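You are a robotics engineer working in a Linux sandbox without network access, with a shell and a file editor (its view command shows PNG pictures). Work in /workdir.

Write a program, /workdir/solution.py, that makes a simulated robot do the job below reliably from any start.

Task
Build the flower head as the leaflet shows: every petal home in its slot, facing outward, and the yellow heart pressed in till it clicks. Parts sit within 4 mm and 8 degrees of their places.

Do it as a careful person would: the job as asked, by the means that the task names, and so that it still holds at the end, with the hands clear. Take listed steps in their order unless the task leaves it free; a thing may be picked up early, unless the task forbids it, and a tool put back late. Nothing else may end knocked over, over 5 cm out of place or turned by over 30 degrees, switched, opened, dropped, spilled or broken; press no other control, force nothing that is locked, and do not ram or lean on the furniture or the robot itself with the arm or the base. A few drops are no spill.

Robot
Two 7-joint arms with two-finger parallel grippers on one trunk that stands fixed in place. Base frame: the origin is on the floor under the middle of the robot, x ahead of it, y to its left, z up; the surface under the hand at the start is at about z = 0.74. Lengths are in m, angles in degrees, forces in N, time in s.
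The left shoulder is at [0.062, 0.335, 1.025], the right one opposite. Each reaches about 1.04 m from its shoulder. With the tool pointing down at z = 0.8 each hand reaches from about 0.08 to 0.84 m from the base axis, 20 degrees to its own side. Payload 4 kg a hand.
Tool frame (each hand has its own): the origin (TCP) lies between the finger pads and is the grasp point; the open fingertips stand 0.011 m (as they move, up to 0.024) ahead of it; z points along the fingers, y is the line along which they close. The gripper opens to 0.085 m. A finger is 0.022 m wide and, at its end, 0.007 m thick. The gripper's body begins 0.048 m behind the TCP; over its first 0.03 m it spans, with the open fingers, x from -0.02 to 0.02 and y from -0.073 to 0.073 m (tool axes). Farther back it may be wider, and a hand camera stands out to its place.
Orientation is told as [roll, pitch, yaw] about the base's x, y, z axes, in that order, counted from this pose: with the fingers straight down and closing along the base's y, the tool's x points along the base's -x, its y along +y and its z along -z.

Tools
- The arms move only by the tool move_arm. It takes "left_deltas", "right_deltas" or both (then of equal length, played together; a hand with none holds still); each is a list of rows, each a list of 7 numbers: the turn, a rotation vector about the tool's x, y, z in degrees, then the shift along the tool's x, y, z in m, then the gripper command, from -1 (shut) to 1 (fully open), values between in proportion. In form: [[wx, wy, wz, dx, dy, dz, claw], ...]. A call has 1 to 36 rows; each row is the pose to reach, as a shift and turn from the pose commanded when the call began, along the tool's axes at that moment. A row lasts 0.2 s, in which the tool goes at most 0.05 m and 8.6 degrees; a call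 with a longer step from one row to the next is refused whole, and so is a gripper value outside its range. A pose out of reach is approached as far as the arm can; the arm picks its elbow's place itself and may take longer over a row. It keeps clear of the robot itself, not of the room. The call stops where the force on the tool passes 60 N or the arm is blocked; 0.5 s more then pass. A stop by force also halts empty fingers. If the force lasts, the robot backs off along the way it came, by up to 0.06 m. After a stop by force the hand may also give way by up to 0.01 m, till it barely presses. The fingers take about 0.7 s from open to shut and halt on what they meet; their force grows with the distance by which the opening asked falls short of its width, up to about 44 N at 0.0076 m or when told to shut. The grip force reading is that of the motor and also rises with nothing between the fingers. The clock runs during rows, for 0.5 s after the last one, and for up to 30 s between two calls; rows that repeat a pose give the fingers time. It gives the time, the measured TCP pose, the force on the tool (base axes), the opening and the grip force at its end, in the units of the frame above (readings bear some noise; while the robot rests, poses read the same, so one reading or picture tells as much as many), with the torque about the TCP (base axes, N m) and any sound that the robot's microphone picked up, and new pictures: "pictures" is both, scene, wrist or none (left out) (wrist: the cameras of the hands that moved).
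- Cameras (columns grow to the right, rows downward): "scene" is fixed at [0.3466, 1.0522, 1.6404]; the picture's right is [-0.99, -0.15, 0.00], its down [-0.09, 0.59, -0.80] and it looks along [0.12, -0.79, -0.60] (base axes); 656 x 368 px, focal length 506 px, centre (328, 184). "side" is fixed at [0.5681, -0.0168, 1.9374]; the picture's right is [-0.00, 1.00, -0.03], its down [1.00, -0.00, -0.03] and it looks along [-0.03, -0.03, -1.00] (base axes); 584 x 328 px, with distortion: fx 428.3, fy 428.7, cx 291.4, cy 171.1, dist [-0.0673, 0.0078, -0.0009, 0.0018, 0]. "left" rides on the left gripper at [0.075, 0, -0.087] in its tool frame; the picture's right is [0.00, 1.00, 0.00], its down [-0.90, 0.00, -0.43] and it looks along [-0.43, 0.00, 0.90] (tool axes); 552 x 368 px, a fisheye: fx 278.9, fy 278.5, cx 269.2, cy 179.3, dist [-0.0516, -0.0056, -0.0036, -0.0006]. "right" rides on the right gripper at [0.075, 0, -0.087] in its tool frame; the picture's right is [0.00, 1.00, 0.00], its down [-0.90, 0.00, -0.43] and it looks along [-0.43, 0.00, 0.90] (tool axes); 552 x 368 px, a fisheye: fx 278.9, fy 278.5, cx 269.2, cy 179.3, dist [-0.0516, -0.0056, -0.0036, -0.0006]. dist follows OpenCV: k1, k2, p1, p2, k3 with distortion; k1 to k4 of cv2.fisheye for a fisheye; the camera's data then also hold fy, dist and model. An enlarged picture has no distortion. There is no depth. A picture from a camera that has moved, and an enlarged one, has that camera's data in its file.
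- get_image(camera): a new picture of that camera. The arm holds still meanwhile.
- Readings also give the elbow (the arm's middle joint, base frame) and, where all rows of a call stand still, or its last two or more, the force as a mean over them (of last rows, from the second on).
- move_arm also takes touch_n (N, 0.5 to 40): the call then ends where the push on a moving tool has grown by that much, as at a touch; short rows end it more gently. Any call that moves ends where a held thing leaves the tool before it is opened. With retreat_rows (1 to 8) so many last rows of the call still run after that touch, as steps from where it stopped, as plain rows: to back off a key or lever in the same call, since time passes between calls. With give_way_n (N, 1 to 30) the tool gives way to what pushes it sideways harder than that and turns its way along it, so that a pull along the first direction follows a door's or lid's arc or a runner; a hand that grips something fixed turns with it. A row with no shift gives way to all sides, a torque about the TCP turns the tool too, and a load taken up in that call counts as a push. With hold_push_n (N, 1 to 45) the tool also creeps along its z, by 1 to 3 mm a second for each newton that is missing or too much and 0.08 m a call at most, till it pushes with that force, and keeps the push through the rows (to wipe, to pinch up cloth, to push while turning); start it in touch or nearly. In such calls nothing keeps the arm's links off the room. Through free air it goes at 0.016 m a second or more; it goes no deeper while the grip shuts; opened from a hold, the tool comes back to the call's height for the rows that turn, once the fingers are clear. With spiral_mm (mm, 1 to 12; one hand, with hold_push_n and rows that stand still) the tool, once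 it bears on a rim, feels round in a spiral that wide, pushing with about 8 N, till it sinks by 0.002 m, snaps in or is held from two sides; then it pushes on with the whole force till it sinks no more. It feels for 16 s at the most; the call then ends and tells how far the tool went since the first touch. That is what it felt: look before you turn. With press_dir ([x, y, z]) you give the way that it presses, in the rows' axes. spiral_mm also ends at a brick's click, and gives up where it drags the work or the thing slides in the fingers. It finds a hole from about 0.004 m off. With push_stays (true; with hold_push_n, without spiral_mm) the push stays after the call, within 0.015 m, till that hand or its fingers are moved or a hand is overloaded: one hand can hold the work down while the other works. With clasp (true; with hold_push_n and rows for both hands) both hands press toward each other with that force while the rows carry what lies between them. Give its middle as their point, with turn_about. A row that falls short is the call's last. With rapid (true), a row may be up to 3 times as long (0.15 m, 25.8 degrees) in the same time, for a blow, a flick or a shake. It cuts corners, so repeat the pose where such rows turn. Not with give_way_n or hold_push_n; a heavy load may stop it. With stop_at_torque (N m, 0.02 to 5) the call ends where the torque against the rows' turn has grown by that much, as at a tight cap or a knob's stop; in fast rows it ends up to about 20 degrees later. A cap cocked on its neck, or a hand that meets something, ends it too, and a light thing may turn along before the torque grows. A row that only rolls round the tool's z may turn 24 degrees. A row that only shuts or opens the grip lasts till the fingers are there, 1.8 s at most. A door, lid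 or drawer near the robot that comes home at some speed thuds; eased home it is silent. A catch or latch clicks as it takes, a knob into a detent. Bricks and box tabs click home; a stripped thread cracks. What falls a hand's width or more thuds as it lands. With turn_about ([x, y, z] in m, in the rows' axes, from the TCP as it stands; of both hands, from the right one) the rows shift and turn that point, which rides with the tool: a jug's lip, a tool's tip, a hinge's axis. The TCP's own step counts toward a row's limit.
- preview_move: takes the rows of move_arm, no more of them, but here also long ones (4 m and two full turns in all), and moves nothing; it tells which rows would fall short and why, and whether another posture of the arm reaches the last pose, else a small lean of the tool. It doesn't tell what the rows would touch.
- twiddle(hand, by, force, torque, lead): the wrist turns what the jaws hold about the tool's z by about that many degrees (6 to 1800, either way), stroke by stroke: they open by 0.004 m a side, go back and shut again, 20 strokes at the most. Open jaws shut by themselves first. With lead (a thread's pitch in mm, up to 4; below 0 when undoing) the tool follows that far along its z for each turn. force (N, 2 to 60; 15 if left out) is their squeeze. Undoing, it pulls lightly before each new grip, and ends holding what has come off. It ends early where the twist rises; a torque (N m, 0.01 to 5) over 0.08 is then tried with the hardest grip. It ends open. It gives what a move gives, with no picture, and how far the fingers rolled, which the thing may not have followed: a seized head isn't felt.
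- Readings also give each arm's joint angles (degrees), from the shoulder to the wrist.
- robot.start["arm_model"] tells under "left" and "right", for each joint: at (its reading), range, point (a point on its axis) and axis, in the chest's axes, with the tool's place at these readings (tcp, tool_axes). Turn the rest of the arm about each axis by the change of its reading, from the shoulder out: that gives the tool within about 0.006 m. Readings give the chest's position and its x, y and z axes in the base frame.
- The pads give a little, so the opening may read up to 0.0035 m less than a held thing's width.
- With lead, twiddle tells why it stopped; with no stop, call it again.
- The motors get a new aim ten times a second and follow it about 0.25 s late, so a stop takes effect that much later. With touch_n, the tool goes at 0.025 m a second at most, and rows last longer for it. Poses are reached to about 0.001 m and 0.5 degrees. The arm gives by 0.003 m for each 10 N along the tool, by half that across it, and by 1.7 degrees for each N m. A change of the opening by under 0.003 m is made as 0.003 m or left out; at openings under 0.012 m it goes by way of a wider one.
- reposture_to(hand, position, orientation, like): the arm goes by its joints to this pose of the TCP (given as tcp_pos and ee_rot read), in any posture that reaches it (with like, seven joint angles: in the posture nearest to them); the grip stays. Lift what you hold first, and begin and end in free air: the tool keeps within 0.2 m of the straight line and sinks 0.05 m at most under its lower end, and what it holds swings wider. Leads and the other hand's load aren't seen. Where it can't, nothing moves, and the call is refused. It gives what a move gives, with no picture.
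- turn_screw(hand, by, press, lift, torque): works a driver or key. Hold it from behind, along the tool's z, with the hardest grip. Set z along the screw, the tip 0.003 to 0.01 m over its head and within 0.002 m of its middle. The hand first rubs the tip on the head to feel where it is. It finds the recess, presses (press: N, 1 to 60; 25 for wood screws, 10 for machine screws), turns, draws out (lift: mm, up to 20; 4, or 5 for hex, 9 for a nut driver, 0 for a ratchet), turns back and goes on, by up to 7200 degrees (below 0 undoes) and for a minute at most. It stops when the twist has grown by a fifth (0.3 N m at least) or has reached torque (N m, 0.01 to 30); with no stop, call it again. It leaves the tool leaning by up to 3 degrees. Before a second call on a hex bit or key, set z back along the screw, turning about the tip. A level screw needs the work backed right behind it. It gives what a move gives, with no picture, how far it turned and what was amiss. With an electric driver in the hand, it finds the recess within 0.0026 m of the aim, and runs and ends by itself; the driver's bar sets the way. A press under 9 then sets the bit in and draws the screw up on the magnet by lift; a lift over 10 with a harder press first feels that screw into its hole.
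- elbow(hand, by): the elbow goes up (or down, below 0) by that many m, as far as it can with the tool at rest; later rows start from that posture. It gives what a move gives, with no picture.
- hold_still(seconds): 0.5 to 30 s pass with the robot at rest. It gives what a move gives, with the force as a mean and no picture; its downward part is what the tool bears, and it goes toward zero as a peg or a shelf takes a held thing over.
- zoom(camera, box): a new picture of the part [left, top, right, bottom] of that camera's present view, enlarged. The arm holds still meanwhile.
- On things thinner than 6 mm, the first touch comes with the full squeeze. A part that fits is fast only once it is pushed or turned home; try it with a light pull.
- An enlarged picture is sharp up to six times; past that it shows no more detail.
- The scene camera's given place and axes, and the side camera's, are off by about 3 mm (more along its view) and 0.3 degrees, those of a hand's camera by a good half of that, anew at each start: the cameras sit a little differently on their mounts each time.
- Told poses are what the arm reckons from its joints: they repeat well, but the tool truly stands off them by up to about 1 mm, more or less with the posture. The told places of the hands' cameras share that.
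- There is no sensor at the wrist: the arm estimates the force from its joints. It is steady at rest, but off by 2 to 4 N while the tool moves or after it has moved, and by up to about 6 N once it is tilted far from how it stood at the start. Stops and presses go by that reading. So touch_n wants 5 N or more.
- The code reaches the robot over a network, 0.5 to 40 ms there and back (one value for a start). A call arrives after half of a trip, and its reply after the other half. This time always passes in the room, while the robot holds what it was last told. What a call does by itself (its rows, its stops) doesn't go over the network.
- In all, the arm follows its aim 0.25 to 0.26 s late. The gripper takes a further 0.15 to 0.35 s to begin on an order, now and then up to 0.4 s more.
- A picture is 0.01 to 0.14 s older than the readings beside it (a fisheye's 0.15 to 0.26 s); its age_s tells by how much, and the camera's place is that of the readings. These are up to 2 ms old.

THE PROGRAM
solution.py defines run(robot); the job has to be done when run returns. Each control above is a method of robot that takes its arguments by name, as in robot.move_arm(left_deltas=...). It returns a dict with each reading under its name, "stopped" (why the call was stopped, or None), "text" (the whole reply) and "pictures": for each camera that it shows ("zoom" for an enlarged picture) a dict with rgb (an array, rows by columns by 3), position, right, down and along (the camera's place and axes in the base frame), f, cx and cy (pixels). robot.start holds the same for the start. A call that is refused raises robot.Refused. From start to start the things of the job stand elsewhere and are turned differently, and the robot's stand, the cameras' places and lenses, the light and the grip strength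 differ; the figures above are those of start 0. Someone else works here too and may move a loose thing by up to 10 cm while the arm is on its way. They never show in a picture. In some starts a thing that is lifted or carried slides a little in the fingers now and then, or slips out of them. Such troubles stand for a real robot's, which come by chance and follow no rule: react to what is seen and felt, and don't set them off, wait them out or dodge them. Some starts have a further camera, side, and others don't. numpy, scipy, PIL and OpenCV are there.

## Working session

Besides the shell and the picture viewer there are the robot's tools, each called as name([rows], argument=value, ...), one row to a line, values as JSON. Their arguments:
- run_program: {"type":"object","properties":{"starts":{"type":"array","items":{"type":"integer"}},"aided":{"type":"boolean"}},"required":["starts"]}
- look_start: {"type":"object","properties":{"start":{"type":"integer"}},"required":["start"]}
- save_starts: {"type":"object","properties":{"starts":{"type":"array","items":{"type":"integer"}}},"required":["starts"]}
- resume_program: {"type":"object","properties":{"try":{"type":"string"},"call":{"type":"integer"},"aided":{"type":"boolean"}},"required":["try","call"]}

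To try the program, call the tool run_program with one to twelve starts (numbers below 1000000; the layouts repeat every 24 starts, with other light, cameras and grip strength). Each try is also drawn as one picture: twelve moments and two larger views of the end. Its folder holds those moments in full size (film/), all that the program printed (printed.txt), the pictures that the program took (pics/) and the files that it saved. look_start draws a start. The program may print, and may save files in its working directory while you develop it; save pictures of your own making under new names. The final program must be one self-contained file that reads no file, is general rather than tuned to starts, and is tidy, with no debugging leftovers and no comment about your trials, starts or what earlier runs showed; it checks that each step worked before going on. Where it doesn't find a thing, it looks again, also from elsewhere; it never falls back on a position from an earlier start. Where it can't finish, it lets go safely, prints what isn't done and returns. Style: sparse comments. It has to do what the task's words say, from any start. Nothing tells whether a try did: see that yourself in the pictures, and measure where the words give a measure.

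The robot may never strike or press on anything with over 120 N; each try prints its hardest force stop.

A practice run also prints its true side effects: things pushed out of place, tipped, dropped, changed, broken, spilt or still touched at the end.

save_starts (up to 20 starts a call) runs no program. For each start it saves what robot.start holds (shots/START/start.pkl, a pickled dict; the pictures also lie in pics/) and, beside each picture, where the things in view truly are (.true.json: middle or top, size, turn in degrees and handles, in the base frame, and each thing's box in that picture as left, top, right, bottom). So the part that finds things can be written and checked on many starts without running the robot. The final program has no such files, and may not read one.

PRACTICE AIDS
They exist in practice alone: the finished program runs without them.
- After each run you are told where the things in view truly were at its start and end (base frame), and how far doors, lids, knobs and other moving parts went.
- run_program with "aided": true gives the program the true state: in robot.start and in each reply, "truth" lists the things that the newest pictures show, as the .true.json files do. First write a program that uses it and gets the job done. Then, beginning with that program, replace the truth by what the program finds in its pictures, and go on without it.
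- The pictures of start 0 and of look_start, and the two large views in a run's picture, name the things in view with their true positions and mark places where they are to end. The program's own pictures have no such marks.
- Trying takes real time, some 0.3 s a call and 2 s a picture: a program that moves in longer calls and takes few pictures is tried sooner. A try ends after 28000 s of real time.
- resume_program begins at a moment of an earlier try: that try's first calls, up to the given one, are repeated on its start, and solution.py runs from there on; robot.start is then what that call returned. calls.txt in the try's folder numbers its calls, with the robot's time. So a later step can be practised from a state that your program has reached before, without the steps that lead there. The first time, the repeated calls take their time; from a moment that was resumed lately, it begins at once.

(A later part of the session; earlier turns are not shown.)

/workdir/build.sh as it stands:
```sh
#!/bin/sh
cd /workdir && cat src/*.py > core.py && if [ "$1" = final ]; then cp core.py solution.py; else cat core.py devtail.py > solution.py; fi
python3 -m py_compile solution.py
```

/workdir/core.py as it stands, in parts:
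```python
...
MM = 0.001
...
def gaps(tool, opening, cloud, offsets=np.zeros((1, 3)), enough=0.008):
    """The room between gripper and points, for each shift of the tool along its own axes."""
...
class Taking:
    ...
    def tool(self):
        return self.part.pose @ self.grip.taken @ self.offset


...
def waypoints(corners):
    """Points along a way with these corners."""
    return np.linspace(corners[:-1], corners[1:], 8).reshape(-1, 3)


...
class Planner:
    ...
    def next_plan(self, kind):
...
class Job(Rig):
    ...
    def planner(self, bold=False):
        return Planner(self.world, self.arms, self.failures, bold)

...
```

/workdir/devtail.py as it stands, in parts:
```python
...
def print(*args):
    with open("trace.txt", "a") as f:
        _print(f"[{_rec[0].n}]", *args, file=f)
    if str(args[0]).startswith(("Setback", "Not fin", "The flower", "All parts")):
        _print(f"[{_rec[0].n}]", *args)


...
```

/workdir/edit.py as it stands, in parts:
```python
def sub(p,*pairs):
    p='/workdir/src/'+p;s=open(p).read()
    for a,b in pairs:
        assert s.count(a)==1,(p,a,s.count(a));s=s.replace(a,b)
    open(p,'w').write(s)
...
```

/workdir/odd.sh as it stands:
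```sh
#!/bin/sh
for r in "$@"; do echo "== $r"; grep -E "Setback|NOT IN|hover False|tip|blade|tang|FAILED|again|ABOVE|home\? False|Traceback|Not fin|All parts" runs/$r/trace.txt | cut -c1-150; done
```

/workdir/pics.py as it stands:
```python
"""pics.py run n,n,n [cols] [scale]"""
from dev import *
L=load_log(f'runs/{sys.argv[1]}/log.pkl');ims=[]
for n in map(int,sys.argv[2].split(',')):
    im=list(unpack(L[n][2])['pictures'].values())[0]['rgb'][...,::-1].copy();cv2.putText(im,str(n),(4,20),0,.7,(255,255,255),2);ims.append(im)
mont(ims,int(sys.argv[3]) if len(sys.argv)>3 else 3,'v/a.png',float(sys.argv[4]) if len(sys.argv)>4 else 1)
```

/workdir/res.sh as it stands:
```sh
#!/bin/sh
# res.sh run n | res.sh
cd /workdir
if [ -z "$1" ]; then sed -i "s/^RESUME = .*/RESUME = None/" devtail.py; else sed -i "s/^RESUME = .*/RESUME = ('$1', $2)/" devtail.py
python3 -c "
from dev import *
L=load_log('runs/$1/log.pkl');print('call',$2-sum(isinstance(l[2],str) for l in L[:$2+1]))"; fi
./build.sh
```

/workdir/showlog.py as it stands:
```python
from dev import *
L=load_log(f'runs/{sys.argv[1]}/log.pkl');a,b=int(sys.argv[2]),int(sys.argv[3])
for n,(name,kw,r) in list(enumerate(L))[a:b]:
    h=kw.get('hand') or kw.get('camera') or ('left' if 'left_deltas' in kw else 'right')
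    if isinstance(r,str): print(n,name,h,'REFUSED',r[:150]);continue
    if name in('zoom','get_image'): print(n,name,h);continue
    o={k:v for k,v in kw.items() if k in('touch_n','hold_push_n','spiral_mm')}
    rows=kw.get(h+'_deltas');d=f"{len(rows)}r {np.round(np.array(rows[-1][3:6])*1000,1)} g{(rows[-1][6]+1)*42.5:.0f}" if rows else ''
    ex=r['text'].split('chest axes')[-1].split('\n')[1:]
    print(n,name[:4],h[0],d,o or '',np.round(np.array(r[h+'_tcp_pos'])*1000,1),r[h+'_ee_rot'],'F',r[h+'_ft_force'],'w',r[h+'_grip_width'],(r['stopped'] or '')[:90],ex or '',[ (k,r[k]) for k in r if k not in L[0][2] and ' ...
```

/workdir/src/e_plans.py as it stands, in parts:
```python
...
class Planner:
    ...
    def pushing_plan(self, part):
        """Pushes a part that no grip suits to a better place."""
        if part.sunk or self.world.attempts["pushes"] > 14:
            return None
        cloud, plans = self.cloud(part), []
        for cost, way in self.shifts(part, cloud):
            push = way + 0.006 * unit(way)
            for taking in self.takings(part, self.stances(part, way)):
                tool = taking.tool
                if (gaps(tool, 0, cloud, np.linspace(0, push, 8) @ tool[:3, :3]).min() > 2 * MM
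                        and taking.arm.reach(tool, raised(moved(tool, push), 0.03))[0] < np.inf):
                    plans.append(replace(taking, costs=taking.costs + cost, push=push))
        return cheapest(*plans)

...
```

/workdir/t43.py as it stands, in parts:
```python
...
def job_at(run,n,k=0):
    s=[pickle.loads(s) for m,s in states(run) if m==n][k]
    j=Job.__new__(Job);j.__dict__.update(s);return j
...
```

```bash
cd /workdir; cut -c1-330 runs/055_start1118/trace.txt | head -60
```

```text
[0] PICK right medium petal False tip 0 0 50 [0. 0. 0.] 59.0 True
[6] Setback: the medium petal isn't where it was.
[49] unexplained [] missing []
[49] found {2: 5, 3: 1, 1: 1} [(3, [487.0, 103.0, 757.0], [-179.0, 0.0, 82.0]), (2, [550.0, -35.0, 759.0], [-150.0, 1.0, 62.0]), (1, [833.0, -316.0, 748.0], [128.0, 44.0, -90.0]), (2, [654.0, -66.0, 759.0], [-150.0, 1.0, 62.0]), (2, [547.0, -177.0, 760.0], [102.0, 0.0, 63.0]), (2, [564.0, -363.0, 757.0], [-43.0, -1.0, 68.0])]
[49] PICK right medium petal False tip 0 0 30 [0. 0. 0.] 57.9 True
[102] unexplained [] missing []
[102] found {2: 5, 3: 1, 1: 1} [(3, [487.0, 103.0, 758.0], [179.0, 0.0, 82.0]), (2, [654.0, -66.0, 759.0], [-150.0, 1.0, 62.0]), (2, [549.0, -35.0, 759.0], [-150.0, 1.0, 62.0]), (2, [547.0, -177.0, 760.0], [102.0, 0.0, 62.0]), (1, [834.0, -316.0, 747.0], [121.0, 43.0, -90.0]), (2, [564.0, -363.0, 757.0], [-43.0, -0.0, 68.0])]
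[102] PICK right medium petal False tip 0 0 30 [0. 0. 0.] 56.8 True
[155] unexplained [] missing [3]
[155] found {2: 5, 1: 1} [(2, [547.0, -177.0, 760.0], [102.0, 1.0, 62.0]), (2, [549.0, -35.0, 758.0], [-150.0, 0.0, 61.0]), (2, [654.0, -67.0, 759.0], [-150.0, 1.0, 62.0]), (2, [563.0, -363.0, 756.0], [-43.0, -0.0, 68.0]), (1, [830.0, -267.0, 747.0], [82.0, 43.0, -90.0])]
[155] PICK right medium petal False blade -60 0 22 [-1.5  0.   4.5] 19.7 False
[187] Setback: the medium petal isn't where it was laid.
[228] unexplained [] missing []
[228] found {2: 5, 3: 1, 1: 1} [(3, [487.0, 102.0, 758.0], [-179.0, 0.0, 82.0]), (2, [549.0, -35.0, 759.0], [-150.0, 1.0, 62.0]), (2, [654.0, -66.0, 759.0], [-150.0, 1.0, 62.0]), (2, [547.0, -177.0, 759.0], [102.0, 1.0, 62.0]), (2, [564.0, -363.0, 757.0], [-43.0, -0.0, 68.0]), (1, [781.0, -50.0, 754.0], [-62.0, -0.0, -90.0])]
[228] PICK left medium petal False blade 0 0 24 [-1.5  0.   3. ] 15.8 False
[261] laid
[261] PICK left medium petal False block 0 0 47 [7.5 0.  0. ] 3.2 True
[280] hover True 0.89 84.0 [-0.   0.1  0.2 -0.1  0.2 -0.2]
[285] in [ 0.3  0.1 -0.2]
[302] PICK left small petal False block 0 0 62 [7.5 0.  3. ] 2.1 True
[322] hover True 0.79 38.0 [ 4.   0.  -3.1  0.  -0.5 -0. ]
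[327] in [ 0.3  0.4 -0.3]
[331] PICK left small petal False block 0 0 62 [7.5 0.  3. ] 2.0 True
[356] hover True 0.94 98.0 [-0.1  0.1 -0.4  0.1 -0.1  0.1]
[361] in [ 0.5 -0.5 -0.1]
[365] PICK right small petal True block 0 0 3 [7.5 0.  3. ] 1.8 True
[384] hover True 0.87 69.0 [ 0.4  0.1 -0.1 -0.1 -0.5 -0.3]
[389] in [-0.   0.4  0. ]
[393] PICK right small petal False block 20 0 42 [6. 0. 0.] 4.6 True
[411] hover True 0.88 129.0 [ 3.3  0.1 -4.6 -0.   0.2 -0. ]
[416] in [ 0.3 -0.4 -0.4]
[420] PICK right small petal False block 60 0 8 [9. 0. 6.] 4.1 False
[450] laid
[450] PICK left small petal False block 0 0 62 [7.5 0.  3. ] 2.9 True
[472] hover True 0.94 98.0 [ 1.2 -0.3 -0.9 -0.4 -0.   0.1]
[477] in [-0.1  0.4 -0.4]
[494] PICK right heart False head 30 0 52 [-1.5  0.  -3. ] 2.7 True
[515] hover True 0.93 173.0 [ 4.   3.9  1.6  4.1 -1.5  5.3]
[520] press 17 False
[521] press 25 True
[521] in [ 0.4  1.  -0.4]
[536] The flower head is built.
```

View /workdir/runs/055_start1118/film.png

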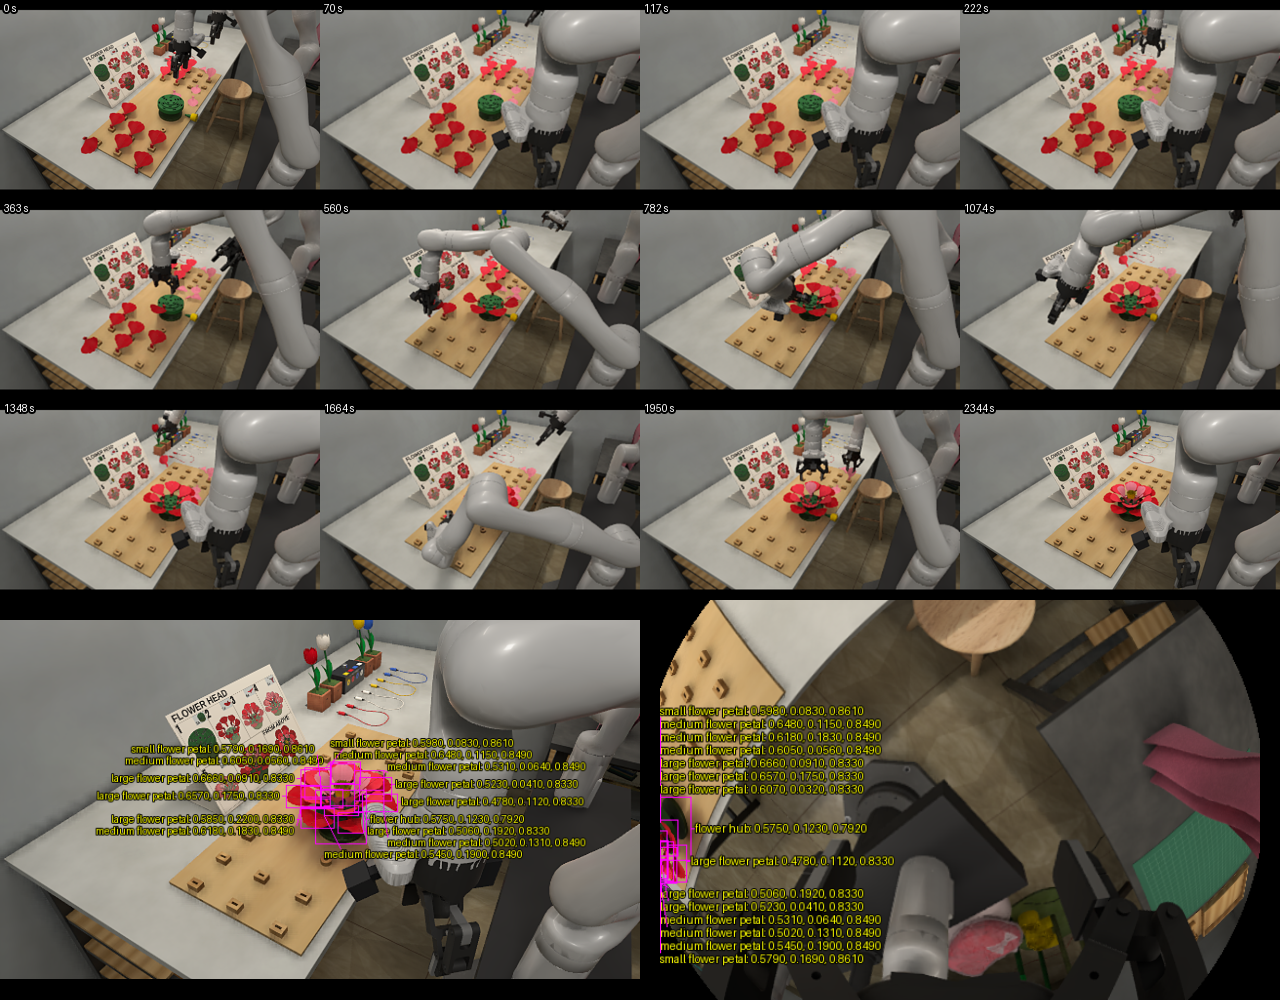

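```bash
cd /workdir; python3 showlog.py 055_start1118 0 9 | cut -c1-260; cat > t67.py <<'E'
from t43 import *
j=job_at('054_start1118',547);w=j.world
t=[t for t in w.loose if t.kind==1][0]
p=j.planner().next_plan(1)
print(p.tool[:3,3],p.way_in,p.opening)
sh=waypoints(p.way_in)@p.tool[:3,:3]
for o in (0,0.06,0.085):print(o,gaps(p.tool,o,t.cloud,sh,0.03).round(3))
E
python3 t67.py; python3 pics.py 055_start1118 5 1 1
```

```text
0 star r   [ 491.6 -176.1 1060.3] [0.0, 32.1, -160.8] F [-1.8, 1.9, 1.8] w 0.0851   
1 repo r   [ 890.2 -269.8  930.1] [29.7, 42.2, -138.2] F [-1.6, 2.7, -0.9] w 0.0851   
2 move r 1r [ 0. -0.  0.] g60  [ 890.1 -269.9  930.1] [29.7, 42.2, -138.1] F [-1.5, 2.8, -0.8] w 0.0604   
3 move r 3r [-30.3 -16.4  28.9] g60  [ 890.2 -270.6  885. ] [29.7, 42.2, -138.2] F [-1.6, 2.0, 0.8] w 0.0604   
4 move r 5r [-54.5 -29.5  52. ] g60  [ 890.4 -269.4  804.1] [29.7, 42.2, -138.1] F [-2.5, 3.8, 1.2] w 0.0604   
5 zoom right
6 move r 4r [ 54.5  29.5 -52. ] g60  [ 890.  -269.7  886.1] [29.7, 42.2, -138.1] F [-1.2, 1.8, 1.0] w 0.0604   
7 move r 2r [ 30.3  16.4 -28.9] g60  [ 890.6 -270.4  930.5] [29.7, 42.1, -138.2] F [-1.7, 1.7, 1.1] w 0.0604   
8 repo r   [ 249.5 -560.2 1080.4] [0.1, -0.1, 140.1] F [1.5, 3.8, 1.3] w 0.0604   
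[ 0.933 -0.269  0.769] [array([-0.042, -0.001,  0.116]), array([-0.042, -0.001,  0.035]), array([-0.042, -0.001,  0.035])] 0.008
0 [0.03  0.016 0.03  0.016 0.03  0.016 0.029 0.016 0.027 0.016 0.023 0.016 0.02  0.016 0.016 0.016]
0.06 [0.03  0.007 0.03  0.007 0.03  0.007 0.03  0.007 0.023 0.007 0.016 0.007 0.01  0.007 0.007 0.007]
0.085 [0.03  0.005 0.03  0.005 0.03  0.005 0.03  0.005 0.027 0.005 0.02  0.005 0.012 0.005 0.005 0.005]
```

View /workdir/v/a.png

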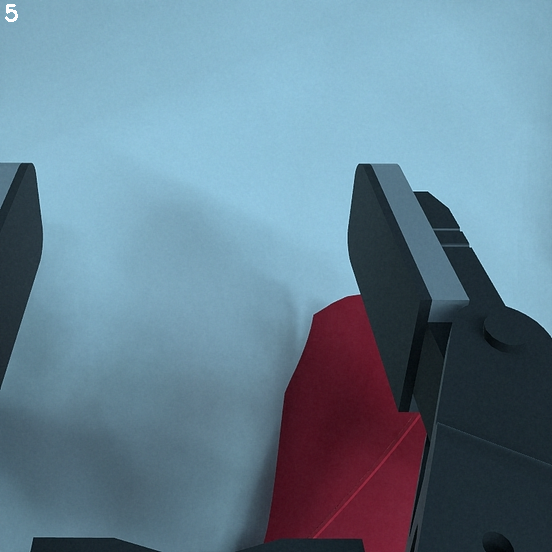

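```bash
cd /workdir; python3 - <<'E'
from edit import sub
sub('e_plans.py',
('''                tool = taking.tool
                if (gaps(tool, 0, cloud, np.linspace(0, push, 8) @ tool[:3, :3]).min() > 2 * MM
''','''                tool, inward = taking.tool, waypoints(taking.way_in)
                if (gaps(tool, 0, cloud, np.linspace(0, push, 8) @ tool[:3, :3]).min() > 2 * MM
                        and gaps(tool, 0.06, part.cloud, inward @ tool[:3, :3]).min() > 2 * MM
'''))
E
./res.sh; python3 mc2.py 14,62,63,69,79,1000; cat diag.py | head -40; ./odd.sh 054_start61 054_start1076 054_start1037 054_start1013 054_start58 054_start1059 054_start1107 | cut -c1-200
```

```text
14 k 0 [792. 312. 753.] off 1 [ -35.   -6. -156.] l tip0 s0 t30 c37 push[-23. -13.   0.] 5s
62 k 1 [ 908. -298.  772.] off 65 [-123.   43.  -90.] r tip0 s0 t50 c39 push[-56.   0.   0.] 7s
63 k 1 [ 915. -293.  772.] off 72 [-105.  -44.  -90.] r tip0 s0 t30 c53 push[-28.  48.   0.] 7s
69 k 0 [878. 249. 758.] off 35 [-125.   13. -151.] l tip0 s0 t30 c40 push[-23. -13.   0.] 10s
79 k 0 [736. 238. 777.] off 55 [120.  47. -90.] l tip0 s0 t30 c34 push[-48. -28.   0.] 8s
1000 k 1 [ 920. -307.  773.] off 98 [109.  44. -91.] r tip0 s0 t50 c59 push[-48. -28.   0.] 5s
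"""diag.py run a-b,c-d [cols] : replays, prints every fit between these calls and draws them"""
from dev import *
def restore(J,R,run,a):
    S=[s for s in load_log(f'runs/{run}/states.pkl') if s[0]<=a]
    n,d=S[-1];d=pickle.loads(d);J.__dict__.update(d);R.n=n
    for arm in J.arms: arm.lens={**arm.lens,'rgb':np.zeros((368,552,3),np.uint8)}
def start(run,a,b=None):
    R=Replay(run,stop=b);J=Job(R);restore(J,R,run,a);return R,J
if __name__=='__main__':
    run=sys.argv[1];cols=int(sys.argv[3]) if len(sys.argv)>3 else 3
    ims=[];fit0=core.fit;view0=Rig.view
    def view(self,arm,pic):
        v=view0(self,arm,pic);v.n=R.n;return v
    Rig.view=view
    def fit1(thing,views,others,*args,**kw):
        before=thing.pose.copy();m=fit0(thing,views,others,*args,**kw)
        if R.n>=a and len(views)<=int(os.environ.get('MAXV',3)) and all(getattr(v,'n',0)>=a for v in views):
            print(R.n,'kind',thing.kind,'views',[v.n for v in views],'sup %.2f n %d'%(m.support,m.count),'delta',(difference(np.eye(4),inv(before)@thing.pose)*np.repeat([1000,57.3],3)).round(1))
            for v in views:
                im=overlay(v,[thing]) if not os.environ.get('RAW') else overlay(v,[]);S=Sight(v,thing,others);p,g,o=S.edges(thing,0.001)
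                for u,e in zip(v.project(p),o): cv2.circle(im,tuple(map(int,u)),1,(0,255,0) if abs(e)<1.3*(.45+.25e-3*S.scale) else (0,255,255),-1)
                cv2.putText(im,str(v.n),(4,20),0,.7,(255,255,255),2)
                if thing.kind!=HUB or os.environ.get('HUB'): ims.append(im)
        return m
    core.fit=fit1
    for span in sys.argv[2].split(','):
        a,b=map(int,span.split('-'));R,J=start(run,a,b+1)
        try: J.work()
        except (Diverged,Exception) as e: print('end',e)
    if ims: mont(ims[:int(os.environ.get('N',9))],cols,'v/a.png',float(os.environ.get('SC',1)))
== 054_start61
[437] NOT IN [0.4 0.2 4. ]
== 054_start1076
[266] NOT IN [ 0.2  0.6 17.9]
[493] hover False 0.11 90.0 [0. 0. 0. 0. 0. 0.]
== 054_start1037
[605] hover False 0.06 86.0 [0. 0. 0. 0. 0. 0.]
[623] PICK right small petal False blade 15 0 47 [0. 0. 3.] 15.0 False
== 054_start1013
[572] PICK right small petal False blade 15 0 47 [0. 0. 3.] 14.4 False
== 054_start58
[624] PICK right small petal False blade 0 0 49 [0. 0. 3.] 14.9 False
== 054_start1059
== 054_start1107
[206] Setback: a part slipped out of the fingers.
```

```bash
cd /workdir; grep -B3 -A6 "hover False" runs/054_start1076/trace.txt | cut -c1-200;  grep -B3 -A8 "hover False" runs/054_start1037/trace.txt | cut -c1-200; grep -B3 -A3 "NOT IN" runs/054_start1076/trace.txt runs/054_start61/trace.txt| cut -c1-200; python3 showlog.py 054_start1076 486 494 | cut -c1-200; python3 showlog.py 054_start1037 598 606 | cut -c1-200
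```

```text
[456] hover True 0.99 144.0 [-1.4 -0.1  0.1 -0.6 -0.7  0.1]
[461] in [ 0.  -1.3 -0.7]
[476] PICK right small petal False block 10 0 45 [7.5 0.  0. ] 2.9 True
[493] hover False 0.11 90.0 [0. 0. 0. 0. 0. 0.]
[500] hover True 0.88 85.0 [ 0.6 -0.1  1.3 -0.2 -0.1 -0.7]
[505] in [ 0.1  0.4 -0.4]
[509] PICK right small petal False block 10 0 57 [7.5 0.  1.5] 3.0 True
[527] hover True 0.97 90.0 [-0.5 -0.   0.9  0.   0.2  0.3]
[532] in [ 0.1  0.3 -0.4]
[536] PICK right small petal False block 10 0 57 [7.5 0.  3. ] 3.2 True
[561] PICK right small petal False block 45 0 10 [-9.   0.   7.5] 4.6 False
[589] laid
[589] PICK right small petal False block 0 0 62 [7.5 0.  3. ] 2.9 True
[605] hover False 0.06 86.0 [0. 0. 0. 0. 0. 0.]
[611] hover True 0.91 87.0 [ 0.4 -0.1 -0.4  0.   0.1  0.5]
[616] in [-0.2 -0.1 -0.3]
[623] PICK right small petal False blade 15 0 47 [0. 0. 3.] 15.0 False
[652] laid
[652] PICK right small petal False block 0 0 62 [7.5 0.  3. ] 3.4 True
[668] hover True 0.96 106.0 [-0.1 -0.   0.6  0.1 -0.3  0.3]
[673] in [ 0.5  0.3 -0.1]
[688] PICK right heart False head 20 0 60 [ 1.5  0.  -1.5] 1.8 True
runs/054_start1076/trace.txt-[241] in [-0.4 -0.5 -0.4]
runs/054_start1076/trace.txt-[245] PICK left large petal True block -10 0 11 [7.5 0.  0. ] 1.9 True
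runs/054_start1076/trace.txt-[262] hover True 0.95 107.0 [-0.1 -0.   1.3  1.5 -1.   1.1]
runs/054_start1076/trace.txt:[266] NOT IN [ 0.2  0.6 17.9]
runs/054_start1076/trace.txt-[271] hover True 0.95 112.0 [ 0.1  0.  -2.1 -0.1  5.3 -0.9]
runs/054_start1076/trace.txt-[276] in [ 0.3 -0.3  0.1]
runs/054_start1076/trace.txt-[280] PICK left large petal True block -10 0 12 [7.5 0.  1.5] 2.4 True
--
runs/054_start61/trace.txt-[413] in [ 0.7  0.3 -0.6]
runs/054_start61/trace.txt-[417] PICK right medium petal True block 0 0 2 [7.5 0.  0. ] 2.8 True
runs/054_start61/trace.txt-[432] hover True 0.91 86.0 [-0.8 -0.1  0.3 -0.1  0.5 -0.3]
runs/054_start61/trace.txt:[437] NOT IN [0.4 0.2 4. ]
runs/054_start61/trace.txt-[445] hover True 0.32 111.0 [ 0.6 -0.  -4.3  0.3  2.9  0.5]
runs/054_start61/trace.txt-[450] in [ 1.2  0.2 -0.5]
runs/054_start61/trace.txt-[465] PICK left small petal False block 10 0 52 [6.  0.  1.5] 3.5 True
486 move r 14r [   4.8   85.5 -143.9] g0  [ 542.9 -244.9  890.2] [2.9, 46.6, -66.9] F [-1.7, 2.9, -2.8] w 0.0132   
487 move r 1r [ 28.3   1.3 -27. ] g0  [ 542.  -244.8  929.9] [2.9, 46.6, -66.9] F [-0.9, 2.4, -2.4] w 0.0132   
488 repo r   [454.7  68.8 997.4] [-0.1, -10.2, 151.5] F [0.8, 0.1, -2.3] w 0.0132   
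489 move r 2r [0. 0. 0.] g0  [454.7  68.7 997.6] [-0.1, -10.2, 151.5] F [0.9, 0.1, -2.3] w 0.0132   
490 zoom right
491 repo l   [ 561.5  270.  1028.3] [-0.1, -41.7, -114.9] F [0.2, -2.3, -1.6] w 0.0852   
492 move l 2r [-0.  0.  0.] g85  [ 561.4  270.  1028.4] [-0.1, -41.7, -114.9] F [0.5, -2.1, -2.0] w 0.0852   
493 zoom left
598 move r 2r [ 7.1  0.  -3.8] g0  [ 354.7 -373.4  787.1] [0.7, 61.8, -58.7] F [0.5, 0.6, -0.1] w 0.0129   
599 move r 13r [  53.8   45.  -117.5] g0  [ 432.1 -417.7  890.1] [0.7, 61.8, -58.7] F [0.8, -1.8, -0.1] w 0.0129   
600 move r 1r [ 35.2   0.2 -18.8] g0  [ 431.7 -418.1  930.3] [0.7, 61.8, -58.8] F [0.7, -0.4, -0.8] w 0.0129   
601 repo r   [ 502.2 -215.9  918.5] [-30.7, -4.3, -120.1] F [0.5, 0.1, -0.6] w 0.0129   
602 repo r   [466.2  36.1 996.7] [-0.1, 0.1, -180.0] F [0.7, -0.3, 0.3] w 0.0129   
603 move r 2r [ 0. -0.  0.] g0  [466.1  36.2 996.7] [-0.1, 0.1, -180.0] F [0.8, -0.3, 0.3] w 0.0129   
604 zoom right
605 zoom left
```

```bash
cd /workdir; N=4 SC=0.6 python3 diag.py 054_start1076 489-493 4 | head -8; cp v/a.png v/b.png;  N=4 SC=0.6 python3 diag.py 054_start1037 603-605 4 | head -8; python3 -c "
import cv2,numpy as np
a,b=cv2.imread('v/b.png'),cv2.imread('v/a.png');cv2.imwrite('v/a.png',np.vstack([a,b]))"
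```

```text
490 kind -1 views [490] sup 0.98 n 194 delta [-0.2 -1.   0.  -0.   0.   0. ]
493 kind -1 views [493] sup 0.95 n 208 delta [-0.9  0.7 -0.1  0.  -0.  -0.2]
493 kind 2 views [490, 493] sup 0.55 n 109 delta [ 0.7 -0.   1.2 -0.2  0.5  0. ]
493 kind 2 views [490, 493] sup 0.53 n 109 delta [ 0.8 -0.   7.1 -0.1 -1.6 -0.2]
493 kind 2 views [490, 493] sup 0.53 n 110 delta [  1.9  -0.    4.4  -0.1 -11.6  -0.2]
493 kind 2 views [490, 493] sup 0.30 n 97 delta [-2.2 -0.  -2.5  0.  -5.3 -0.5]
493 kind 2 views [490, 493] sup 0.23 n 118 delta [  7.2  -0.    3.7   0.  -13.8   0. ]
493 kind 2 views [490, 493] sup 0.33 n 61 delta [-3.2  0.   9.4 -0.  11.5 -0.1]
604 kind -1 views [604] sup 0.96 n 156 delta [ 0.4 -0.5 -0.   0.  -0.  -0. ]
605 kind -1 views [605] sup 0.93 n 144 delta [-0.6 -0.3  0.3  0.  -0.  -0.1]
605 kind 2 views [604, 605] sup 0.45 n 65 delta [ 0.2 -0.  -0.2  0.2  2.8  0.1]
605 kind 2 views [604, 605] sup 0.45 n 66 delta [ 0.3 -0.   5.7  0.2  0.8  0.2]
605 kind 2 views [604, 605] sup 0.45 n 65 delta [ 1.6 -0.   2.9  0.1 -9.2  0.2]
605 kind 2 views [604, 605] sup 0.43 n 69 delta [-1.3 -0.   2.8  0.2 14.9  0.1]
605 kind 2 views [604, 605] sup 0.17 n 84 delta [  8.7  -0.   -6.2  -0.1 -15.7  -0. ]
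605 kind 2 views [604, 605] sup 0.43 n 65 delta [-4.7 -0.   1.9  0.1 27.4 -0. ]
```

View /workdir/v/a.png

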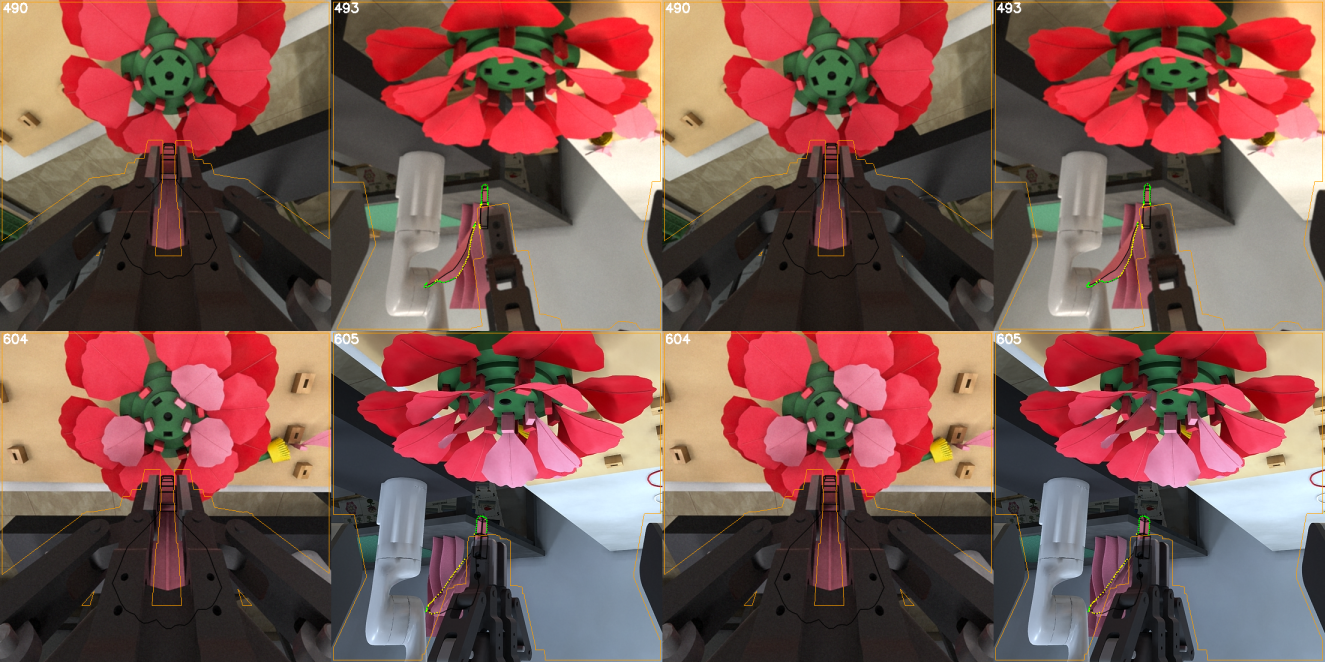

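```bash
cd /workdir; ./res.sh; grep -n "^RESUME" solution.py; awk 'length>100' src/*.py
```

```text
2298:RESUME = None
```

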